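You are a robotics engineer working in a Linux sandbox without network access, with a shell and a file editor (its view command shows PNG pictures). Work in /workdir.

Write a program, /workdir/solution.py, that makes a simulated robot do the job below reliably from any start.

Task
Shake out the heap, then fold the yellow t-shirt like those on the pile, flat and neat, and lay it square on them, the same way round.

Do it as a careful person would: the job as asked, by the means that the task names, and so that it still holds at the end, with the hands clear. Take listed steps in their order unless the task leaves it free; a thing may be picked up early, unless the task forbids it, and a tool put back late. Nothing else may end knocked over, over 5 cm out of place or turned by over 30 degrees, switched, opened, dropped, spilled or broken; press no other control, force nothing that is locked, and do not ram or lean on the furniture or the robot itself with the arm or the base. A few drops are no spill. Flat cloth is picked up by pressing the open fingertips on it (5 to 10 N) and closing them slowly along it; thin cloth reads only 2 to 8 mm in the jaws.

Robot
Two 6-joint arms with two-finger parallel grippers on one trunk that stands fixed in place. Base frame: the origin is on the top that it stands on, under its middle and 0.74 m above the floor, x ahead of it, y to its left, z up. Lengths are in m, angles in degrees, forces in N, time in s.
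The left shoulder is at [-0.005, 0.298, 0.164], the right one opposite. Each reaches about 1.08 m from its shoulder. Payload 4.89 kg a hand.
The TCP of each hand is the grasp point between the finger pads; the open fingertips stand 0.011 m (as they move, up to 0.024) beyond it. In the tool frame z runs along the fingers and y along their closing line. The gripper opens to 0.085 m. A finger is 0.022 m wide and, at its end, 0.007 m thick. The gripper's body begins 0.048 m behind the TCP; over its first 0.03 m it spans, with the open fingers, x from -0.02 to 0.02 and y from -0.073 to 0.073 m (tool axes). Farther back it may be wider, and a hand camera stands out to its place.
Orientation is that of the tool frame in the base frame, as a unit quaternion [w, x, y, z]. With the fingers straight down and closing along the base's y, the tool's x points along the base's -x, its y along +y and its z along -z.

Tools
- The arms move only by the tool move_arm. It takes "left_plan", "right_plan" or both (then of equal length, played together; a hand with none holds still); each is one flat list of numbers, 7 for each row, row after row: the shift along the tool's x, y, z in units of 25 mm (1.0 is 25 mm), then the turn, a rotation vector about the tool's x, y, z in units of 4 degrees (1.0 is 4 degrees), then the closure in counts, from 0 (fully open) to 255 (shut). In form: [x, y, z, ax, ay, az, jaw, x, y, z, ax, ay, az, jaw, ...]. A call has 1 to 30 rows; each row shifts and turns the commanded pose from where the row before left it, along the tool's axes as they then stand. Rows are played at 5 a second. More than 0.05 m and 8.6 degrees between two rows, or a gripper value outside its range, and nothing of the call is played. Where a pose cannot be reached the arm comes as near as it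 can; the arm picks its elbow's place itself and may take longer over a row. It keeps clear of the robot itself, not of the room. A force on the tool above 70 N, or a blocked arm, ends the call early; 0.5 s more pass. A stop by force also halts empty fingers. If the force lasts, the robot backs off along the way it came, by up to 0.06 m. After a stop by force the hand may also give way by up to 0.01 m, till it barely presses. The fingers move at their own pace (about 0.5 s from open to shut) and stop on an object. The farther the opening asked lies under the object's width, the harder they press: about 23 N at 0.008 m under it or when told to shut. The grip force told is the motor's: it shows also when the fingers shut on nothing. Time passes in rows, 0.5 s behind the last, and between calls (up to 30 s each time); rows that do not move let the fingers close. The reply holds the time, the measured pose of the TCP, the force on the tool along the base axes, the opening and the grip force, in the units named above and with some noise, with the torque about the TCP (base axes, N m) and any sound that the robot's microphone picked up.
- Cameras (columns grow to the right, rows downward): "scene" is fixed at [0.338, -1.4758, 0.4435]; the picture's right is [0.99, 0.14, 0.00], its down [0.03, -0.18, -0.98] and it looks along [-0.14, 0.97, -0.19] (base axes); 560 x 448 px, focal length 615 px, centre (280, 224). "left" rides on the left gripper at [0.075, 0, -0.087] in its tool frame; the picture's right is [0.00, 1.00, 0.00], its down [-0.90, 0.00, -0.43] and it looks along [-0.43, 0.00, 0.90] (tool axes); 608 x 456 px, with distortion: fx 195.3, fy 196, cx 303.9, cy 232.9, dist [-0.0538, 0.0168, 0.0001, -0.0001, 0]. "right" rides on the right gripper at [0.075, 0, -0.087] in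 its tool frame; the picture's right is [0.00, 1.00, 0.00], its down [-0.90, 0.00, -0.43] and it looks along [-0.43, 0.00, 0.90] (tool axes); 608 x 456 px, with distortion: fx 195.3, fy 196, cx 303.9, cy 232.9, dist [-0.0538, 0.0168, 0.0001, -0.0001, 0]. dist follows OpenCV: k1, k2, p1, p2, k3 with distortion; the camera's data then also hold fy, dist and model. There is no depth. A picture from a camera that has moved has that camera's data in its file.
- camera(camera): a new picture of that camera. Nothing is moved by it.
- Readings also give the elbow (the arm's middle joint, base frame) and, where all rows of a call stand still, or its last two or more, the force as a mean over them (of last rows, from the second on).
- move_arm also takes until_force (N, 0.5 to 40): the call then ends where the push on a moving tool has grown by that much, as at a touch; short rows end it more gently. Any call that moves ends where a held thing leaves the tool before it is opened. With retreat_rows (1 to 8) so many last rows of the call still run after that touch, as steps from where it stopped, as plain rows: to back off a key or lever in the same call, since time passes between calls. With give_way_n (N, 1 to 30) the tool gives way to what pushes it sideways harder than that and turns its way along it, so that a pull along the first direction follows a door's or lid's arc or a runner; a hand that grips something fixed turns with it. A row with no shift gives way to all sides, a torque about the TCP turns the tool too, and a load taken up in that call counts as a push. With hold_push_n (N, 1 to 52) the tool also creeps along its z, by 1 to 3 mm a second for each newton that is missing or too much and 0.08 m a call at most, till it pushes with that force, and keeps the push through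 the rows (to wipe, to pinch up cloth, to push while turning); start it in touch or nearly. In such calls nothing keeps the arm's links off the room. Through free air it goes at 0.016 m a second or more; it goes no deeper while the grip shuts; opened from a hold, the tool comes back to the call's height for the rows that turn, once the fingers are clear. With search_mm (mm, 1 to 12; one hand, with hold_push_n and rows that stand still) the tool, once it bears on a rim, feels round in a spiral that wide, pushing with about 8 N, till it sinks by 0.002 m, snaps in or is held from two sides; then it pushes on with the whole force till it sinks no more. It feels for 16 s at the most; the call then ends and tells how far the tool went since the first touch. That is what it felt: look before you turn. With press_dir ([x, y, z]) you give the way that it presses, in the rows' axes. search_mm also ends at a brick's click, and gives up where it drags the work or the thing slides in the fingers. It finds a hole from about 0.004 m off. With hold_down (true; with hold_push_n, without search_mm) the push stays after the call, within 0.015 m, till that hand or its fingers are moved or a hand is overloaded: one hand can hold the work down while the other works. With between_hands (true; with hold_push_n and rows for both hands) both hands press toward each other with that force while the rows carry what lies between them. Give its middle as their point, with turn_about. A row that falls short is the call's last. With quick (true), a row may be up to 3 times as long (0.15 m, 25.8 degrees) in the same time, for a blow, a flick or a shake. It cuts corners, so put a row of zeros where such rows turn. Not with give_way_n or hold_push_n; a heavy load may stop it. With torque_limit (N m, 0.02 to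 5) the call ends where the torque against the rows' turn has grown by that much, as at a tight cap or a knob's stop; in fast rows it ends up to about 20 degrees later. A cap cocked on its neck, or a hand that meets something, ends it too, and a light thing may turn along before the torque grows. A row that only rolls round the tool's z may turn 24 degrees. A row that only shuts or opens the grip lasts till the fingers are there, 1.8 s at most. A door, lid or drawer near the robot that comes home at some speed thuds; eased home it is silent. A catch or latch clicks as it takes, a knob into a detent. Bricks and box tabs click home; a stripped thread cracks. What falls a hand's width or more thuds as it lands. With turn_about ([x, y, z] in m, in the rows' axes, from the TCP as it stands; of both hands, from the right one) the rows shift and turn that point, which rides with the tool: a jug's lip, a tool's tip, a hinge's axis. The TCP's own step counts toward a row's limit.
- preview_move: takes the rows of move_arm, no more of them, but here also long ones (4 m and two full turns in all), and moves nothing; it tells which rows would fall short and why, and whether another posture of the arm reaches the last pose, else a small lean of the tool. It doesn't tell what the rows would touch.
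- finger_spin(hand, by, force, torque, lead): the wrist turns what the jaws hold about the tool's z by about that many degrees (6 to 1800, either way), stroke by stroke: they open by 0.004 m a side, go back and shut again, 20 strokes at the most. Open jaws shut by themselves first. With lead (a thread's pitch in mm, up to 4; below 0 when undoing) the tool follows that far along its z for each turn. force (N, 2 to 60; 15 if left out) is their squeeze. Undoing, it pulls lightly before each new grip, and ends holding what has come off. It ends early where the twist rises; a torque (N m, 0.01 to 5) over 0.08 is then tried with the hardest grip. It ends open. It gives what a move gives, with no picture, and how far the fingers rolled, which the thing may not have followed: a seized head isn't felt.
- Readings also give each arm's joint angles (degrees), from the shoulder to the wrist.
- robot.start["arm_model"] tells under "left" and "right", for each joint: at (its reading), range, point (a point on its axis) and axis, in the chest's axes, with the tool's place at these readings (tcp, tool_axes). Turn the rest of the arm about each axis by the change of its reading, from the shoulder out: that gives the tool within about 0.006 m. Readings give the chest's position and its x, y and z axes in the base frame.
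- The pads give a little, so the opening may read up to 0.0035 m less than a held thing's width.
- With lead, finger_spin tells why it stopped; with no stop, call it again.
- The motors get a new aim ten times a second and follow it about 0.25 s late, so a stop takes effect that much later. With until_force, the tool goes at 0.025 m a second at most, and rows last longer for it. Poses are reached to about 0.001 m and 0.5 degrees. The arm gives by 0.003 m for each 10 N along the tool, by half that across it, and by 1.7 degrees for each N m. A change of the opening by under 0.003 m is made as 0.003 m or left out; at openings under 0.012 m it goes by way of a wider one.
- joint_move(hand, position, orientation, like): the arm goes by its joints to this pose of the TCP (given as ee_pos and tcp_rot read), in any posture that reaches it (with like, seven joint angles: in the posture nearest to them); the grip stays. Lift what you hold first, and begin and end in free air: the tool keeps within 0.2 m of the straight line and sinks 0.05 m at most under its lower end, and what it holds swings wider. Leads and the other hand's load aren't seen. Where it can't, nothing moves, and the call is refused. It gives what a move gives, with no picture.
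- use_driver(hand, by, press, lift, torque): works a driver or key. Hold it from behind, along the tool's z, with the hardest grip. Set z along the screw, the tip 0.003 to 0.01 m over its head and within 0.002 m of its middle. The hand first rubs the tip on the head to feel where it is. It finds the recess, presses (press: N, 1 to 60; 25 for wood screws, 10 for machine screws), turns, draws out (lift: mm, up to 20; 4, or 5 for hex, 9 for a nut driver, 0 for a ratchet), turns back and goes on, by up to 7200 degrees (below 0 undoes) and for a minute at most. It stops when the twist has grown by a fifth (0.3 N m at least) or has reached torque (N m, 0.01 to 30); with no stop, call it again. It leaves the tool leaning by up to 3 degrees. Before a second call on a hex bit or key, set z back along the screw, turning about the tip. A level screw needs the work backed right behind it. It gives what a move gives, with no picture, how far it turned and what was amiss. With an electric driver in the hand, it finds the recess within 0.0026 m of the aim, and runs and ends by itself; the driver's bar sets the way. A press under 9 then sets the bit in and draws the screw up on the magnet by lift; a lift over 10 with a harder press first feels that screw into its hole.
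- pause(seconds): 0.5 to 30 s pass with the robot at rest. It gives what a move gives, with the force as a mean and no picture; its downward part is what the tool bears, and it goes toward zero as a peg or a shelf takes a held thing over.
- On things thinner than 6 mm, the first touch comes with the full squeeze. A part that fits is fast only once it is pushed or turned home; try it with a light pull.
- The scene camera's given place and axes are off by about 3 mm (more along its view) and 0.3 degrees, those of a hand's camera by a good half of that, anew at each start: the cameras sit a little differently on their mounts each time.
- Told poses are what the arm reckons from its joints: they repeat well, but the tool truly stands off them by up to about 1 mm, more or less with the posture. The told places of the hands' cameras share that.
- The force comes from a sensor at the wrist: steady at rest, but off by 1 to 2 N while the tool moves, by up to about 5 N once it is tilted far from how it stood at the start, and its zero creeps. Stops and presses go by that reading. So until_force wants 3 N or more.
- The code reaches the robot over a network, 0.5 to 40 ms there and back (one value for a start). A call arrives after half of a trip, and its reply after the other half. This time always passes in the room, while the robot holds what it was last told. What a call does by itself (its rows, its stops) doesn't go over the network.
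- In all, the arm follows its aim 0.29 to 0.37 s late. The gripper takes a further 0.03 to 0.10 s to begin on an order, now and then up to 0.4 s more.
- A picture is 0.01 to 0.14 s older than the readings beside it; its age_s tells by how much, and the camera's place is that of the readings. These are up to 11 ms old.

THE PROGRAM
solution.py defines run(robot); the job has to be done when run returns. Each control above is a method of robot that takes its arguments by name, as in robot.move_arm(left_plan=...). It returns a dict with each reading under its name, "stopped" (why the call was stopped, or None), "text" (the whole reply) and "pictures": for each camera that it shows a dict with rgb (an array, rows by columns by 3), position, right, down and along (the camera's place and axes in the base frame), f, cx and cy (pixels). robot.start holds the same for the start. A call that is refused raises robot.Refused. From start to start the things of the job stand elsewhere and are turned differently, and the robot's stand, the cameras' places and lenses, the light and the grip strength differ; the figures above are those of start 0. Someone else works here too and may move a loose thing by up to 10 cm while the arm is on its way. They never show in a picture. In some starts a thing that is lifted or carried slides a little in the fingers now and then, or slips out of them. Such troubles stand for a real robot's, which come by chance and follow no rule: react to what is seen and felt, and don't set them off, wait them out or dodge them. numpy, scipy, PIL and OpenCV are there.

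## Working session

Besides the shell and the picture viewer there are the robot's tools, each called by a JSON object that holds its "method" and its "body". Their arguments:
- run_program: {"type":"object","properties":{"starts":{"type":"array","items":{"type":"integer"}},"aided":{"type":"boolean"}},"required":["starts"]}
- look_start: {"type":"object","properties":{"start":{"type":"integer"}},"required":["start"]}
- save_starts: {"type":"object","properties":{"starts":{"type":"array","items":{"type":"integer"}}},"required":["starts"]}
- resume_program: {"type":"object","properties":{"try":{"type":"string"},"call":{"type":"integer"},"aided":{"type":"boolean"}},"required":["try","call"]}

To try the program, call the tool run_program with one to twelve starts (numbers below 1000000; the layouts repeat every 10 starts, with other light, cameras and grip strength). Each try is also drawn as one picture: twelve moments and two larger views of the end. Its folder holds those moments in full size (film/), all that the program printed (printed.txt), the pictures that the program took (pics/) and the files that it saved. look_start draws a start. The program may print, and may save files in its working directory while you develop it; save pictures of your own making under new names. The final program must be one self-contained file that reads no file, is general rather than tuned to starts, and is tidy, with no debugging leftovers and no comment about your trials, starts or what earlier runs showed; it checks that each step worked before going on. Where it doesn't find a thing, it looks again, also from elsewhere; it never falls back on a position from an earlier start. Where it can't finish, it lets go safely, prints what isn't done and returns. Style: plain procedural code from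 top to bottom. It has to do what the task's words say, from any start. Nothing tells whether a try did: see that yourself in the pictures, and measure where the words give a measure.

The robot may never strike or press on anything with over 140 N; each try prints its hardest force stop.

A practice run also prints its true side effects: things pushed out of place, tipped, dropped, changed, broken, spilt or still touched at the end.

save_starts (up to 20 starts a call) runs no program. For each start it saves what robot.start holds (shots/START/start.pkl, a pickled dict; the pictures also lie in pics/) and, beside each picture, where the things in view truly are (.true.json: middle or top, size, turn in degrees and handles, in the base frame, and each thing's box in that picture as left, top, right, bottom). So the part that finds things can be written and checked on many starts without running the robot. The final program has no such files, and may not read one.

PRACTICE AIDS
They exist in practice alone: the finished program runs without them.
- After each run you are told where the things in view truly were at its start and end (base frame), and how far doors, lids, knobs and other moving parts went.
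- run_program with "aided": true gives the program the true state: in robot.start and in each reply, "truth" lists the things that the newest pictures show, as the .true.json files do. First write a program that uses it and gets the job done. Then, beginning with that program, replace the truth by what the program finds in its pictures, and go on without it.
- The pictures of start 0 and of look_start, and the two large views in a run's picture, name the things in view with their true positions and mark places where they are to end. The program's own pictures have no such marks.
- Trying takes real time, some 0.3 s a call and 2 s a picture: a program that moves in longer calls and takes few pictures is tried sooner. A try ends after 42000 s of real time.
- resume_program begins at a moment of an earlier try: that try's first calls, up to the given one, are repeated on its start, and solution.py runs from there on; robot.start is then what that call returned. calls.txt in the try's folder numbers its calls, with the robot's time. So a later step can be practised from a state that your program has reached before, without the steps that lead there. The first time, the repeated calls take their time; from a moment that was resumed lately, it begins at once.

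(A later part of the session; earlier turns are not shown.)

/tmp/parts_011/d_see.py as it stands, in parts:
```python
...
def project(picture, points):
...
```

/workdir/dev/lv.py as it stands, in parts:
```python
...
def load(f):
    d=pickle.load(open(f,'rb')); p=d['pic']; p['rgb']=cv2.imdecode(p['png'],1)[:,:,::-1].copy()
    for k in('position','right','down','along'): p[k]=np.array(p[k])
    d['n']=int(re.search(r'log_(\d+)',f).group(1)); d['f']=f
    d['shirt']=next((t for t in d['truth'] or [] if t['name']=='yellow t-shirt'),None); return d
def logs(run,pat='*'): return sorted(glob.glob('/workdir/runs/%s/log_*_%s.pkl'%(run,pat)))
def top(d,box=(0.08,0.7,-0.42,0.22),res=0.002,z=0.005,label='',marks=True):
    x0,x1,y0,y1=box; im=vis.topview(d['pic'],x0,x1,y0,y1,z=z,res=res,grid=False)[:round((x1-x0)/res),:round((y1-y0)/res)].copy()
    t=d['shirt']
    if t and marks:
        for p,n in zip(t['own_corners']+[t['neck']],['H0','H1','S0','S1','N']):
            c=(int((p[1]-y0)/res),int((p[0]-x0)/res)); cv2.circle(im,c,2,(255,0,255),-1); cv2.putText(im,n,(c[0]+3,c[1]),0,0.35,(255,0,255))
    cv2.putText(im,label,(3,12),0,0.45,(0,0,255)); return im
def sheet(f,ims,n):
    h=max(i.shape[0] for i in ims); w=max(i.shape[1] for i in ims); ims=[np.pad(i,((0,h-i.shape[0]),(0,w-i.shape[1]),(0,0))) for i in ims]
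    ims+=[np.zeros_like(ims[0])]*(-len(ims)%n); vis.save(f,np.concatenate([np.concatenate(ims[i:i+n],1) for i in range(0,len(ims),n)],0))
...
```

View /tmp/a1.png

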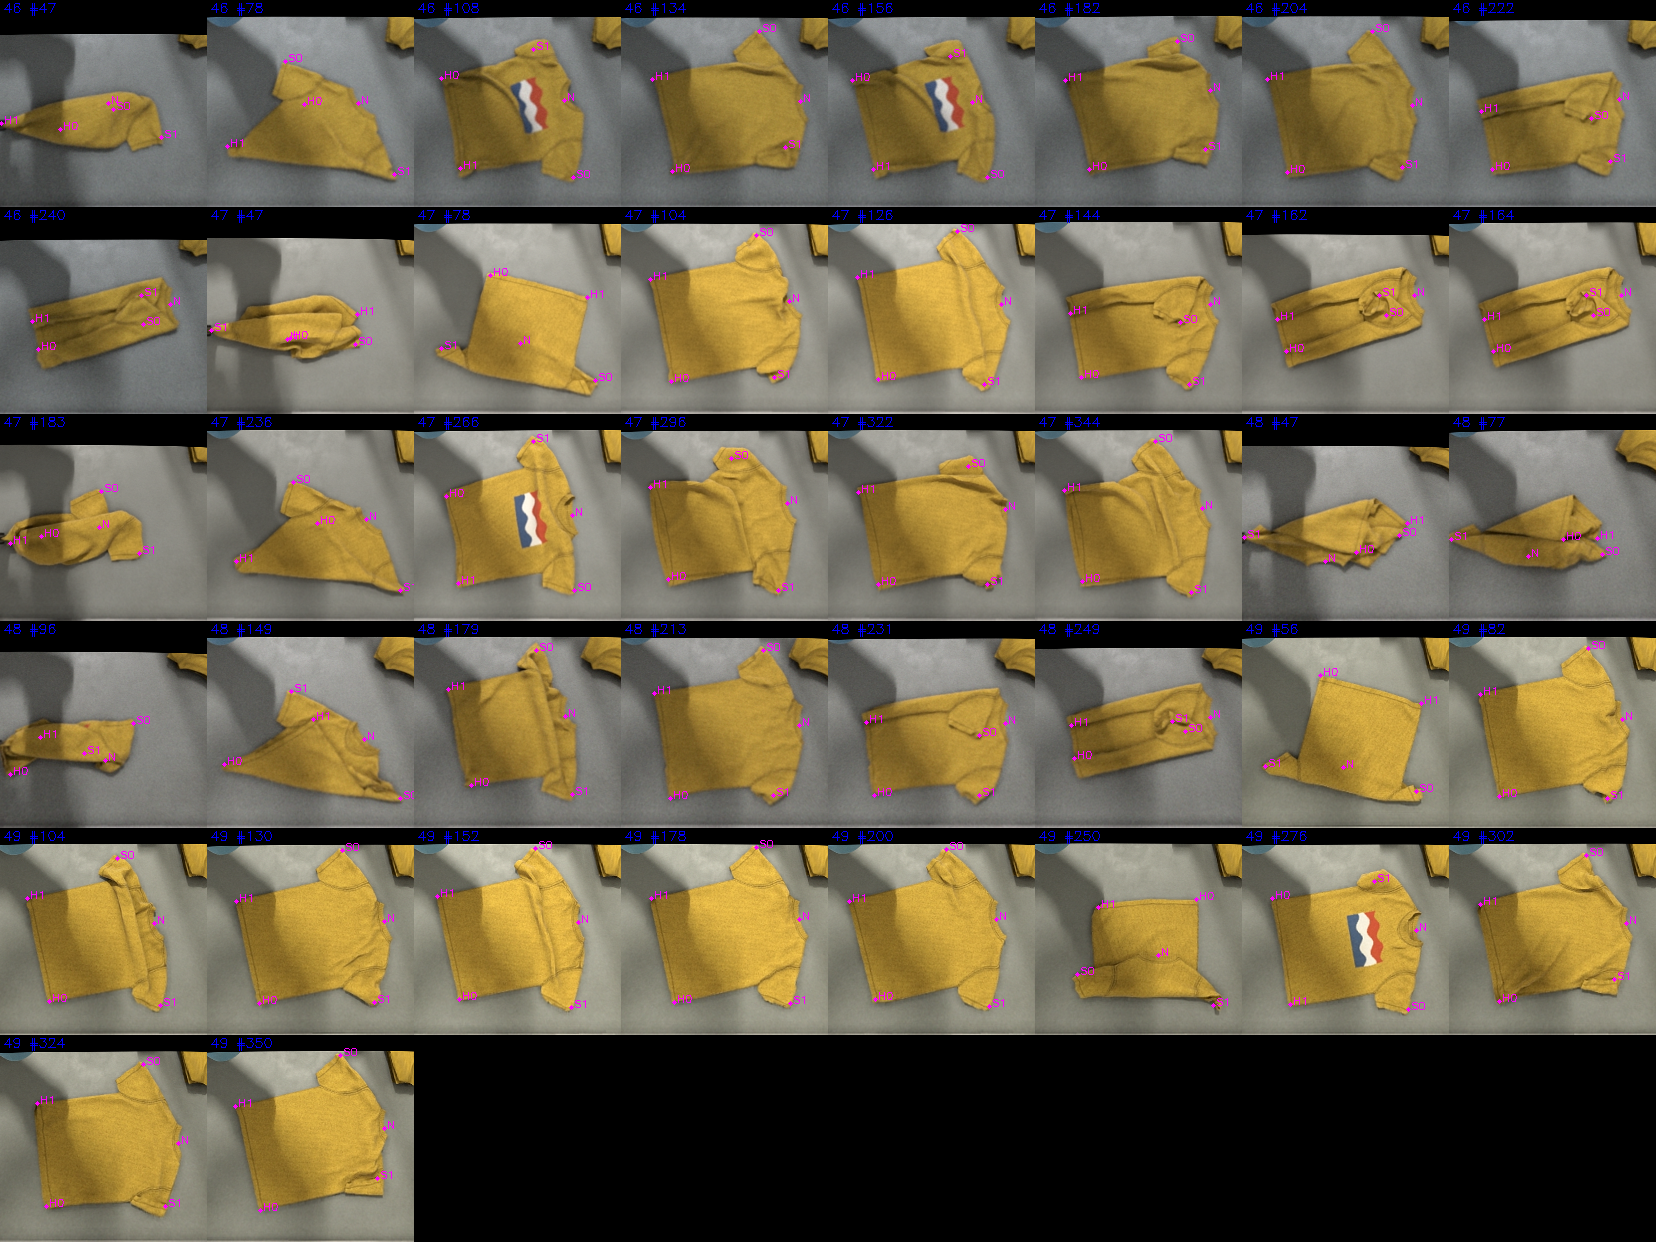

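View /tmp/a.png

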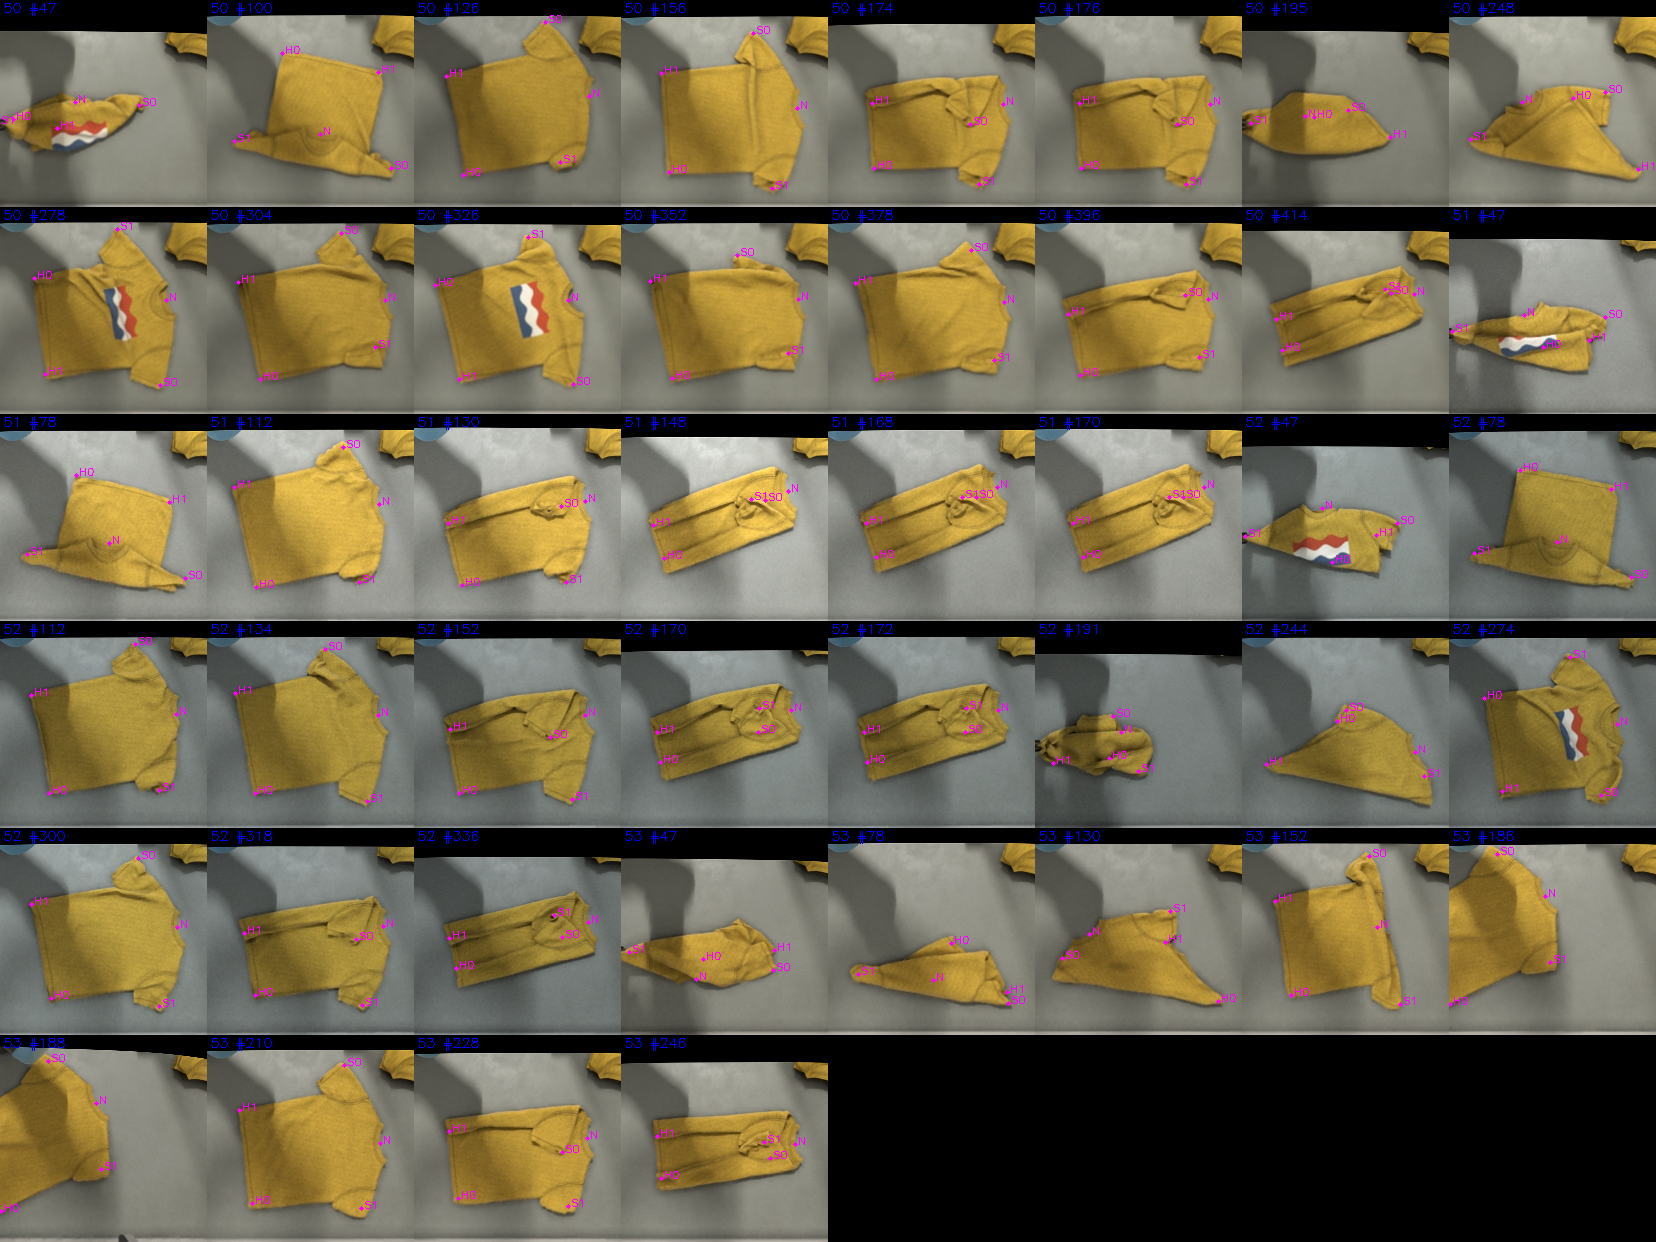

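```bash
cd /workdir/dev; cat > v5.py <<'E'
from lv import *
def crop(d,r=55,c=None):
    u=vis.project(d['pic'],d['shirt']['centre'] if c is None else c); return cv2.resize(cv2.getRectSubPix(d['pic']['rgb'],(2*r,2*r),tuple(map(float,u))),(260,260),interpolation=cv2.INTER_CUBIC)
ims=[]
for run in sys.argv[1:]:
    fs=logs(run,'*'); i=[k for k,f in enumerate(fs) if 'draw_onto' in f][0]
    L=[load(f) for f in fs[:i] if '_look_' in f]
    pk=[d for d in L if d['pic']['position'][0]>0.3][-1]
    c=pk['shirt']['centre']
    ims.append(top(pk,(c[0]-0.15,c[0]+0.15,c[1]-0.15,c[1]+0.15),0.3/260,0.02,'%s top %.3f'%(run[-2:],pk['shirt']['top_z']),False))
    j=[k for k,f in enumerate(fs) if k>i and '_look_' in f][0]
    sc=[f for f in fs[i:j] if 'scene' in f]
    for f in [sc[0],sc[-2],sc[-1]]: ims.append(crop(load(f)))
    d=L[-1]; c=d['pile']['centre']; box=(c[0]-0.15,c[0]+0.15,c[1]-0.15,c[1]+0.15)
    ims.append(top(d,box,0.3/260,0.038,'pile',False))
    d=load(fs[j]); ims.append(top(d,box,0.3/260,0.058,'top %.3f'%d['shirt']['top_z'],False))
    print(run, 'pile', {k:np.round(v,3).tolist() for k,v in d['pile'].items() if k!='print'})
    for t in d['truth']: print('   ',{k:v for k,v in t.items() if k not in('corners','box')})
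sheet('/tmp/c.png',ims,6)
E
python v5.py 012_start45 012_start46 012_start48 012_start50 012_start52 012_start53
```

```text
012_start45 pile {'heading': 9.574, 'back': [0.016, 0.158], 'length': 0.215, 'width': 0.179, 'centre': [0.122, 0.175], 'ragged': 0.002, 'fill': 0.945}
    {'name': 'yellow t-shirt', 'centre': [0.1, 0.177, 0.053], 'top_z': 0.077, 'own_corners': [[0.206, 0.241, 0.05], [0.208, 0.145, 0.052], [0.119, 0.208, 0.054], [0.057, 0.176, 0.054]], 'lies_open': 0.28, 'neck': [0.196, 0.201, 0.049]}
    {'name': 'folded yellow t-shirt', 'centre': [0.098, 0.171, 0.031], 'size': [0.189, 0.229, 0.021], 'yaw': -81.0, 'tilt': 0, 'foot_top_z': [0.021, 0.042]}
    {'name': 'folded yellow t-shirt', 'centre': [0.11, 0.183, 0.01], 'size': [0.189, 0.229, 0.021], 'yaw': -84.0, 'tilt': 0, 'foot_top_z': [-0.002, 0.022]}
012_start46 pile {'heading': -2.49, 'back': [0.023, 0.213], 'length': 0.212, 'width': 0.178, 'centre': [0.128, 0.208], 'ragged': 0.002, 'fill': 0.951}
    {'name': 'yellow t-shirt', 'centre': [0.123, 0.202, 0.052], 'top_z': 0.074, 'own_corners': [[0.235, 0.224, 0.034], [0.223, 0.146, 0.049], [0.139, 0.251, 0.055], [0.135, 0.135, 0.053]], 'lies_open': 0.26, 'neck': [0.219, 0.214, 0.05]}
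    {'name': 'folded yellow t-shirt', 'centre': [0.103, 0.205, 0.031], 'size': [0.189, 0.229, 0.021], 'yaw': -94.0, 'tilt': 0, 'foot_top_z': [0.021, 0.042]}
    {'name': 'folded yellow t-shirt', 'centre': [0.101, 0.204, 0.01], 'size': [0.189, 0.229, 0.021], 'yaw': -97.0, 'tilt': 0, 'foot_top_z': [-0.002, 0.022]}
012_start48 pile {'heading': -20.807, 'back': [0.047, 0.23], 'length': 0.215, 'width': 0.181, 'centre': [0.148, 0.192], 'ragged': 0.001, 'fill': 0.948}
    {'name': 'yellow t-shirt', 'centre': [0.131, 0.209, 0.053], 'top_z': 0.074, 'own_corners': [[0.207, 0.234, 0.051], [0.17, 0.121, 0.055], [0.17, 0.177, 0.046], [0.185, 0.242, 0.052]], 'lies_open': 0.3, 'neck': [0.233, 0.171, 0.023]}
    {'name': 'folded yellow t-shirt', 'centre': [0.114, 0.206, 0.031], 'size': [0.189, 0.229, 0.021], 'yaw': -113.0, 'tilt': 0, 'foot_top_z': [0.021, 0.042]}
    {'name': 'folded yellow t-shirt', 'centre': [0.13, 0.206, 0.01], 'size': [0.189, 0.229, 0.021], 'yaw': -116.0, 'tilt': 0, 'foot_top_z': [-0.002, 0.022]}
012_start50 pile {'heading': -13.707, 'back': [0.044, 0.209], 'length': 0.213, 'width': 0.179, 'centre': [0.147, 0.184], 'ragged': 0.002, 'fill': 0.95}
    {'name': 'yellow t-shirt', 'centre': [0.139, 0.19, 0.051], 'top_z': 0.078, 'own_corners': [[0.229, 0.204, 0.025], [0.193, 0.121, 0.032], [0.186, 0.155, 0.039], [0.119, 0.26, 0.051]], 'lies_open': 0.27, 'neck': [0.247, 0.183, 0.022]}
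    {'name': 'folded yellow t-shirt', 'centre': [0.135, 0.184, 0.01], 'size': [0.189, 0.229, 0.021], 'yaw': -107.0, 'tilt': 0, 'foot_top_z': [-0.002, 0.022]}
    {'name': 'folded yellow t-shirt', 'centre': [0.073, 0.197, 0.031], 'size': [0.189, 0.229, 0.021], 'yaw': -103.0, 'tilt': 0, 'foot_top_z': [0.021, 0.042]}
012_start52 pile {'heading': -4.636, 'back': [-0.014, 0.192], 'length': 0.215, 'width': 0.177, 'centre': [0.093, 0.183], 'ragged': 0.002, 'fill': 0.951}
    {'name': 'yellow t-shirt', 'centre': [0.072, 0.18, 0.052], 'top_z': 0.076, 'own_corners': [[0.177, 0.209, 0.034], [0.161, 0.129, 0.038], [0.083, 0.195, 0.046], [0.06, 0.228, 0.05]], 'lies_open': 0.28, 'neck': [0.176, 0.171, 0.034]}
    {'name': 'folded yellow t-shirt', 'centre': [0.044, 0.186, 0.031], 'size': [0.189, 0.229, 0.021], 'yaw': -99.0, 'tilt': 0, 'foot_top_z': [0.021, 0.042]}
    {'name': 'folded yellow t-shirt', 'centre': [0.057, 0.181, 0.01], 'size': [0.189, 0.229, 0.021], 'yaw': -101.0, 'tilt': 0, 'foot_top_z': [-0.002, 0.022]}
012_start53 pile {'heading': -16.232, 'back': [0.027, 0.234], 'length': 0.215, 'width': 0.179, 'centre': [0.13, 0.204], 'ragged': 0.002, 'fill': 0.951}
    {'name': 'yellow t-shirt', 'centre': [0.101, 0.21, 0.053], 'top_z': 0.087, 'own_corners': [[0.232, 0.233, 0.05], [0.177, 0.113, 0.052], [0.119, 0.217, 0.049], [0.089, 0.241, 0.055]], 'lies_open': 0.3, 'neck': [0.199, 0.184, 0.048]}
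    {'name': 'folded yellow t-shirt', 'centre': [0.1, 0.203, 0.031], 'size': [0.189, 0.229, 0.021], 'yaw': -114.0, 'tilt': 0, 'foot_top_z': [0.021, 0.042]}
    {'name': 'folded yellow t-shirt', 'centre': [0.109, 0.208, 0.01], 'size': [0.189, 0.229, 0.021], 'yaw': -116.0, 'tilt': 0, 'foot_top_z': [-0.002, 0.022]}
```

View /tmp/c.png

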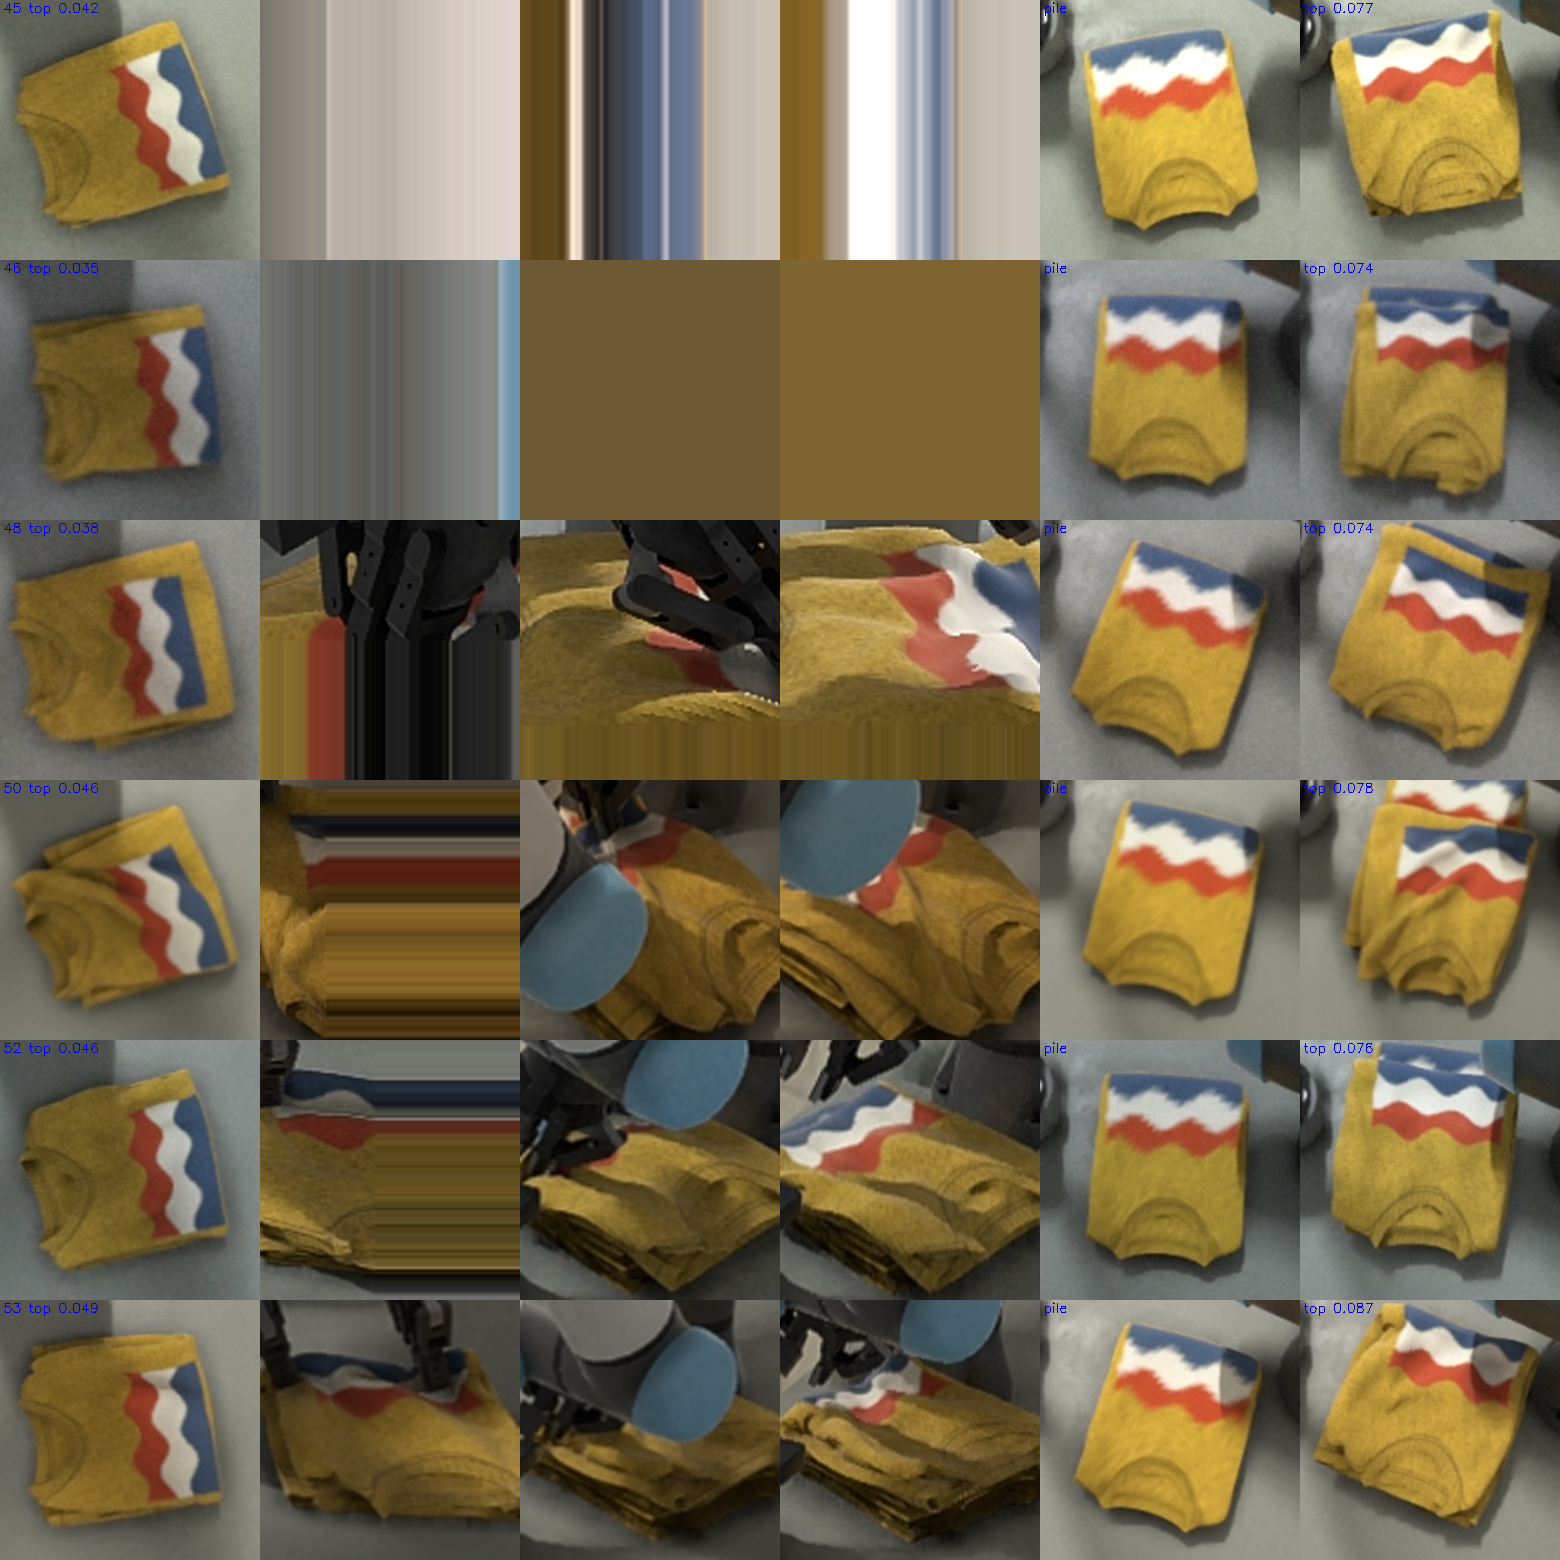

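```bash
cd /workdir/dev; python - <<'E'
from lv import *
for s in (45,46,48,50,52,53):
    run='012_start%d'%s; fs=logs(run,'*'); i=[k for k,f in enumerate(fs) if 'draw_onto' in f][0]
    j=[k for k,f in enumerate(fs) if k>i and '_look_' in f][0]; print(run)
    last=None
    for f in fs[i-6:j+1]:
        d=load(f); P=sorted([t for t in d['truth'] if t['name'].startswith('folded')],key=lambda t:t['centre'][2])
        row=[(t['centre'][:2],t['yaw']) for t in P]
        if row and len(row)==2 and row!=last: print('  ',f.split('/')[-1][4:-4],row, d['poses'][:,:3].round(3).tolist()); last=row
E
grep -A14 -m1 '>> draw_onto' ../runs/012_start46/trace.txt | cut -c1-230;grep -A14 -m1 '>> draw_onto' ../runs/012_start50/trace.txt | cut -c1-230
```

```text
012_start45
   224_x-pinch_left [([0.122, 0.185], -83.0), ([0.123, 0.176], -81.0)] [[0.442, -0.112, 0.128], [0.323, -0.152, 0.131]]
   238_x-draw_onto_pile_left [([0.11, 0.183], -84.0), ([0.098, 0.171], -81.0)] [[0.508, 0.319, 0.023], [0.388, 0.286, 0.023]]
012_start46
   264_x-pinch_left [([0.121, 0.205], -96.0), ([0.123, 0.204], -93.0)] [[0.51, -0.119, 0.128], [0.369, -0.14, 0.129]]
   278_x-draw_onto_pile_left [([0.101, 0.204], -97.0), ([0.103, 0.205], -94.0)] [[0.527, 0.283, 0.024], [0.392, 0.237, 0.021]]
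012_start48
   279_x-pinch_left [([0.146, 0.198], -114.0), ([0.148, 0.191], -111.0)] [[0.488, -0.094, 0.128], [0.348, -0.128, 0.128]]
   292_x-draw_onto_pile_scene [([0.13, 0.206], -116.0), ([0.113, 0.206], -113.0)] [[0.468, 0.199, 0.025], [0.341, 0.132, 0.026]]
   300_look_left [([0.13, 0.206], -116.0), ([0.114, 0.206], -113.0)] [[0.269, 0.149, 0.35], [0.42, -0.541, 0.278]]
012_start50
   444_x-pinch_left [([0.146, 0.181], -107.0), ([0.145, 0.182], -104.0)] [[0.446, -0.1, 0.131], [0.323, -0.141, 0.13]]
   457_x-draw_onto_pile_scene [([0.136, 0.184], -107.0), ([0.074, 0.197], -103.0)] [[0.494, 0.213, 0.024], [0.373, 0.176, 0.023]]
   461_x-let_go_scene [([0.135, 0.184], -107.0), ([0.073, 0.197], -103.0)] [[0.073, 0.258, 0.055], [0.042, 0.135, 0.056]]
012_start52
   360_x-pinch_left [([0.088, 0.181], -98.0), ([0.09, 0.182], -95.0)] [[0.488, -0.096, 0.129], [0.348, -0.129, 0.13]]
   373_x-draw_onto_pile_scene [([0.057, 0.181], -101.0), ([0.044, 0.186], -99.0)] [[0.453, 0.27, 0.022], [0.325, 0.201, 0.022]]
012_start53
   270_x-pinch_left [([0.128, 0.209], -109.0), ([0.13, 0.205], -107.0)] [[0.471, -0.106, 0.129], [0.343, -0.122, 0.13]]
   283_x-draw_onto_pile_scene [([0.114, 0.21], -114.0), ([0.105, 0.207], -112.0)] [[0.469, 0.219, 0.021], [0.352, 0.17, 0.022]]
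   287_x-let_go_scene [([0.109, 0.209], -116.0), ([0.1, 0.204], -114.0)] [[0.061, 0.28, 0.058], [0.025, 0.159, 0.055]]
   291_look_left [([0.109, 0.208], -116.0), ([0.1, 0.203], -114.0)] [[0.264, 0.151, 0.351], [0.42, -0.54, 0.276]]
 312.2  8128 #260 >> draw_onto_pile
 325.7  8205 #263     take/pinch 3 | l [0.5106, -0.1222, 0.0558] F [-0.6, -0.3, 0.3] 0.0452 | r [0.3665, -0.1396, 0.0555] F [-0.1, -0.4, 0.5] 0.0448
 327.9  8288 #266     take/pinch 1 | l [0.5108, -0.1223, 0.0309] F [-0.6, -0.3, 1.8] 0.0456 | r [0.367, -0.14, 0.0313] F [-0.5, -0.2, 3.0] 0.0452 stopped in row 1 (right hand): the force on the tool changed by as much as was asked
 330.6  8434 #269     take/pinch 6 | l [0.511, -0.1228, 0.0318] F [0.2, -0.4, 8.1] 0.0080 | r [0.3673, -0.1401, 0.0335] F [-0.5, 0.8, 9.1] 0.0068
 335.7  8706 #272     draw_onto_pile 18 | l [0.5224, 0.2847, 0.0476] F [-0.5, -1.4, 0.6] 0.0064 | r [0.3881, 0.2324, 0.0447] F [0.4, 0.2, -0.2] 0.0052
 340.2  8942 #276     draw_onto_pile 18 | l [0.0424, 0.271, 0.0755] F [0.8, -1.8, 4.3] 0.0064 | r [0.0448, 0.1291, 0.0785] F [2.9, 1.6, 4.9] 0.0048
 343.6  9193 #280     draw_onto_pile/let_go 6 | l [0.0313, 0.251, 0.1582] F [-1.0, -0.4, 0.2] 0.0224 | r [0.0493, 0.1116, 0.1619] F [0.1, 0.8, -1.0] 0.0208
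 347.1  9216 #285    truth {'name': 'yellow t-shirt', 'centre': [0.123, 0.202, 0.052], 'top_z': 0.074, 'own_corners': [[0.235, 0.224, 0.034], [0.223, 0.146, 0.049], [0.139, 0.251, 0.055], [0.135, 0.135, 0.053]], 'lies_open': 0.26,
 347.1  9216 #285    truth {'name': 'folded yellow t-shirt', 'centre': [0.103, 0.205, 0.031], 'size': [0.189, 0.229, 0.021], 'yaw': -94.0, 'tilt': 0, 'foot_top_z': [0.021, 0.042]}
 347.1  9216 #285    truth {'name': 'folded yellow t-shirt', 'centre': [0.101, 0.204, 0.01], 'size': [0.189, 0.229, 0.021], 'yaw': -97.0, 'tilt': 0, 'foot_top_z': [-0.002, 0.022]}
 347.1  9217 #285    on pile ({'heading': -3.632, 'back': [0.018, 0.212], 'length': 0.208, 'width': 0.184, 'centre': [0.122, 0.206], 'ragged': 0.002, 'fill': 0.965}, 'overhang 0.010')
 347.1  9220 #286    truth {'name': 'yellow t-shirt', 'centre': [0.123, 0.202, 0.052], 'top_z': 0.074, 'own_corners': [[0.235, 0.224, 0.034], [0.223, 0.146, 0.049], [0.139, 0.251, 0.055], [0.135, 0.135, 0.053]], 'lies_open': 0.26,
 347.1  9220 #286    truth {'name': 'folded yellow t-shirt', 'centre': [0.103, 0.205, 0.031], 'size': [0.189, 0.229, 0.021], 'yaw': -94.0, 'tilt': 0, 'foot_top_z': [0.021, 0.042]}
 347.1  9220 #286    truth {'name': 'folded yellow t-shirt', 'centre': [0.101, 0.204, 0.01], 'size': [0.189, 0.229, 0.021], 'yaw': -97.0, 'tilt': 0, 'foot_top_z': [-0.002, 0.022]}
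 347.1  9223 #287    truth {'name': 'yellow t-shirt', 'centre': [0.123, 0.202, 0.052], 'top_z': 0.074, 'own_corners': [[0.235, 0.224, 0.034], [0.223, 0.146, 0.049], [0.139, 0.251, 0.055], [0.135, 0.135, 0.053]], 'lies_open': 0.26,
 504.6 12976 #440 >> draw_onto_pile
 515.2 13022 #443     take/pinch 3 | l [0.4461, -0.0994, 0.0562] F [1.5, 0.6, 0.3] 0.0452 | r [0.3233, -0.1412, 0.0573] F [-0.2, 0.2, 0.5] 0.0452
 517.5 13087 #446     take/pinch 1 | l [0.4468, -0.1002, 0.0312] F [0.7, 0.3, 3.2] 0.0452 | r [0.3233, -0.1413, 0.0307] F [-0.9, 0.5, 3.2] 0.0452 stopped in row 1 (left hand): the force on the tool changed by as much as was asked;
 524.4 13337 #449     take/pinch 6 | l [0.4475, -0.0996, 0.0329] F [1.7, -0.8, 7.2] 0.0082 | r [0.3237, -0.1416, 0.0329] F [0.2, 0.4, 6.7] 0.0070
 528.8 13461 #452     draw_onto_pile 18 | l [0.4936, 0.2151, 0.0475] F [1.8, -0.1, -0.5] 0.0066 | r [0.3657, 0.1751, 0.046] F [-0.4, 0.5, 1.2] 0.0039
 533.1 13623 #456     draw_onto_pile 17 | l [0.0691, 0.2509, 0.0777] F [2.6, -0.6, 3.5] 0.0066 | r [0.0468, 0.1242, 0.077] F [2.7, 0.7, 2.6] 0.0035
 536.2 13700 #460     draw_onto_pile/let_go 6 | l [0.0617, 0.2391, 0.1635] F [0.8, -0.3, -0.6] 0.0226 | r [0.054, 0.1068, 0.1616] F [-0.1, 0.5, -2.4] 0.0195
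 540.5 13716 #465    truth {'name': 'yellow t-shirt', 'centre': [0.139, 0.19, 0.051], 'top_z': 0.078, 'own_corners': [[0.229, 0.204, 0.025], [0.193, 0.121, 0.032], [0.186, 0.155, 0.039], [0.119, 0.26, 0.051]], 'lies_open': 0.27, '
 540.5 13716 #465    truth {'name': 'folded yellow t-shirt', 'centre': [0.135, 0.184, 0.01], 'size': [0.189, 0.229, 0.021], 'yaw': -107.0, 'tilt': 0, 'foot_top_z': [-0.002, 0.022]}
 540.5 13716 #465    truth {'name': 'folded yellow t-shirt', 'centre': [0.073, 0.197, 0.031], 'size': [0.189, 0.229, 0.021], 'yaw': -103.0, 'tilt': 0, 'foot_top_z': [0.021, 0.042]}
 540.5 13717 #465    on pile ({'heading': -29.063, 'back': [0.02, 0.238], 'length': 0.221, 'width': 0.195, 'centre': [0.117, 0.185], 'ragged': 0.003, 'fill': 0.938}, 'overhang 0.055')
 540.5 13717 #465 >> draw_onto_pile
 540.5 13723 #465 take TROUBLE the hands cannot get there
 554.6 13788 #468     take/pinch 3 | r [0.0293, 0.2333, 0.0976] F [-0.4, -0.2, 0.3] 0.0449
 556.9 13851 #470     take/pinch 1 | r [0.0284, 0.2344, 0.0674] F [-0.8, 0.5, 2.8] 0.0449 stopped in row 1 (right hand): the force on the tool changed by as much as was asked; the commanded pose now lies on the row's line, as far 
```

View /workdir/runs/012_start46/film.png

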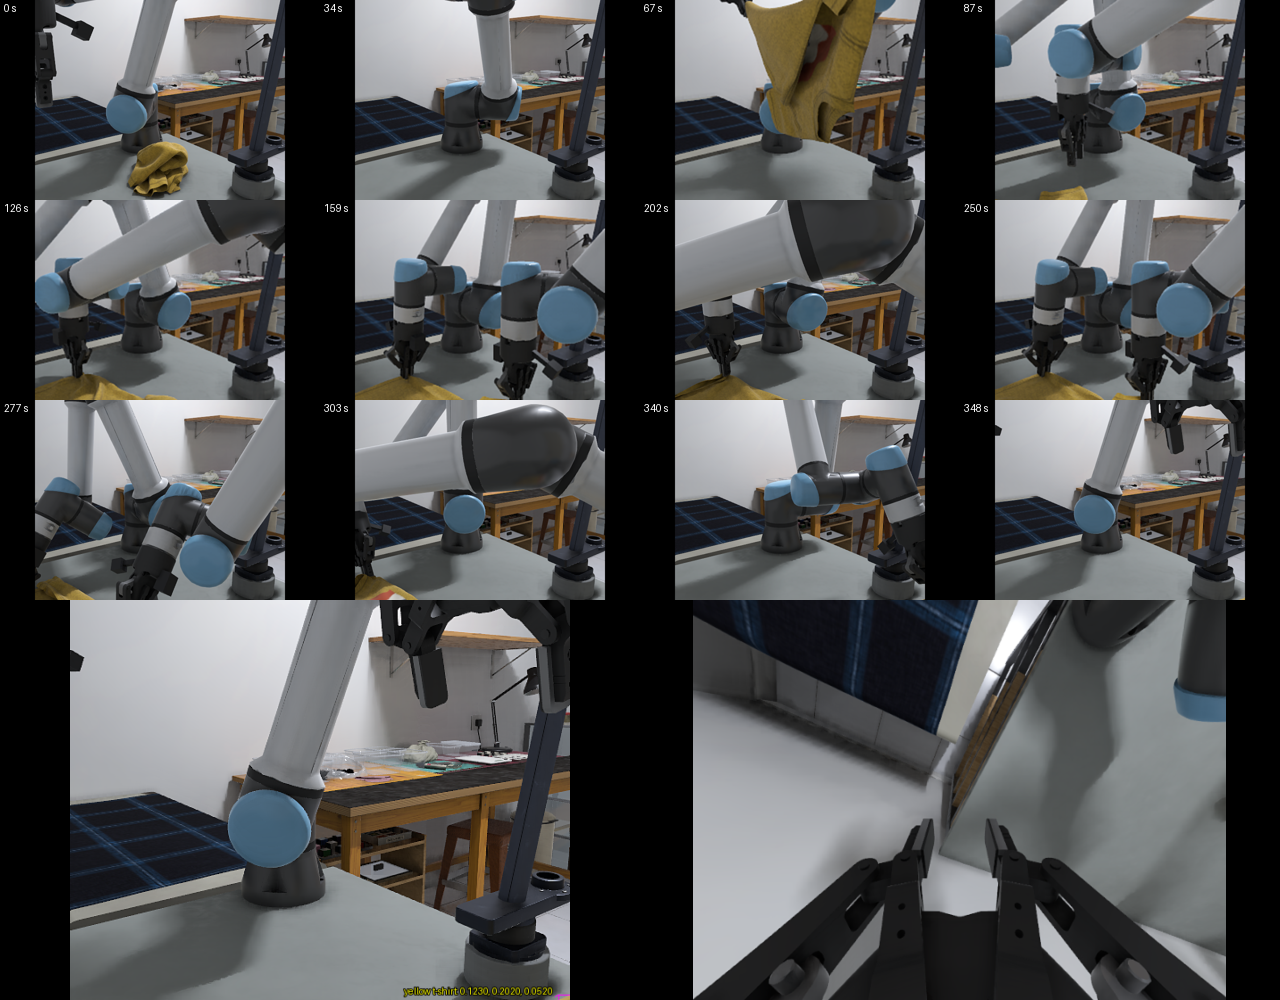

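```bash
cd /workdir/dev; python - <<'E'
from lv import *
ims=[]
for s in (50,52,53):
    run='012_start%d'%s; fs=logs(run,'*'); i=[k for k,f in enumerate(fs) if 'draw_onto' in f][0]
    for f in [f for f in fs[i:] if 'scene' in f][:8]:
        d=load(f); im=cv2.resize(d['pic']['rgb'],(400,320),interpolation=cv2.INTER_AREA); cv2.putText(im,'%d %s'%(s,f.split('/')[-1][4:-10]),(3,12),0,0.45,(255,0,0)); ims.append(im)
    ims+=[np.zeros_like(ims[0])]*(-len(ims)%4)
    print(s,d['pic']['position'],d['pic']['along'],d['pic']['f'])
sheet('/tmp/c.png',ims[:20],4)
E
```

```text
50 [ 0.4181 -0.6903  0.7145] [-0.3701  0.5889 -0.7184] 615.4
52 [ 0.5396 -0.7674  0.668 ] [-0.5023  0.6442 -0.5767] 615.4
53 [ 0.512  -0.9887  0.6104] [-0.39    0.7977 -0.4599] 615.4
```

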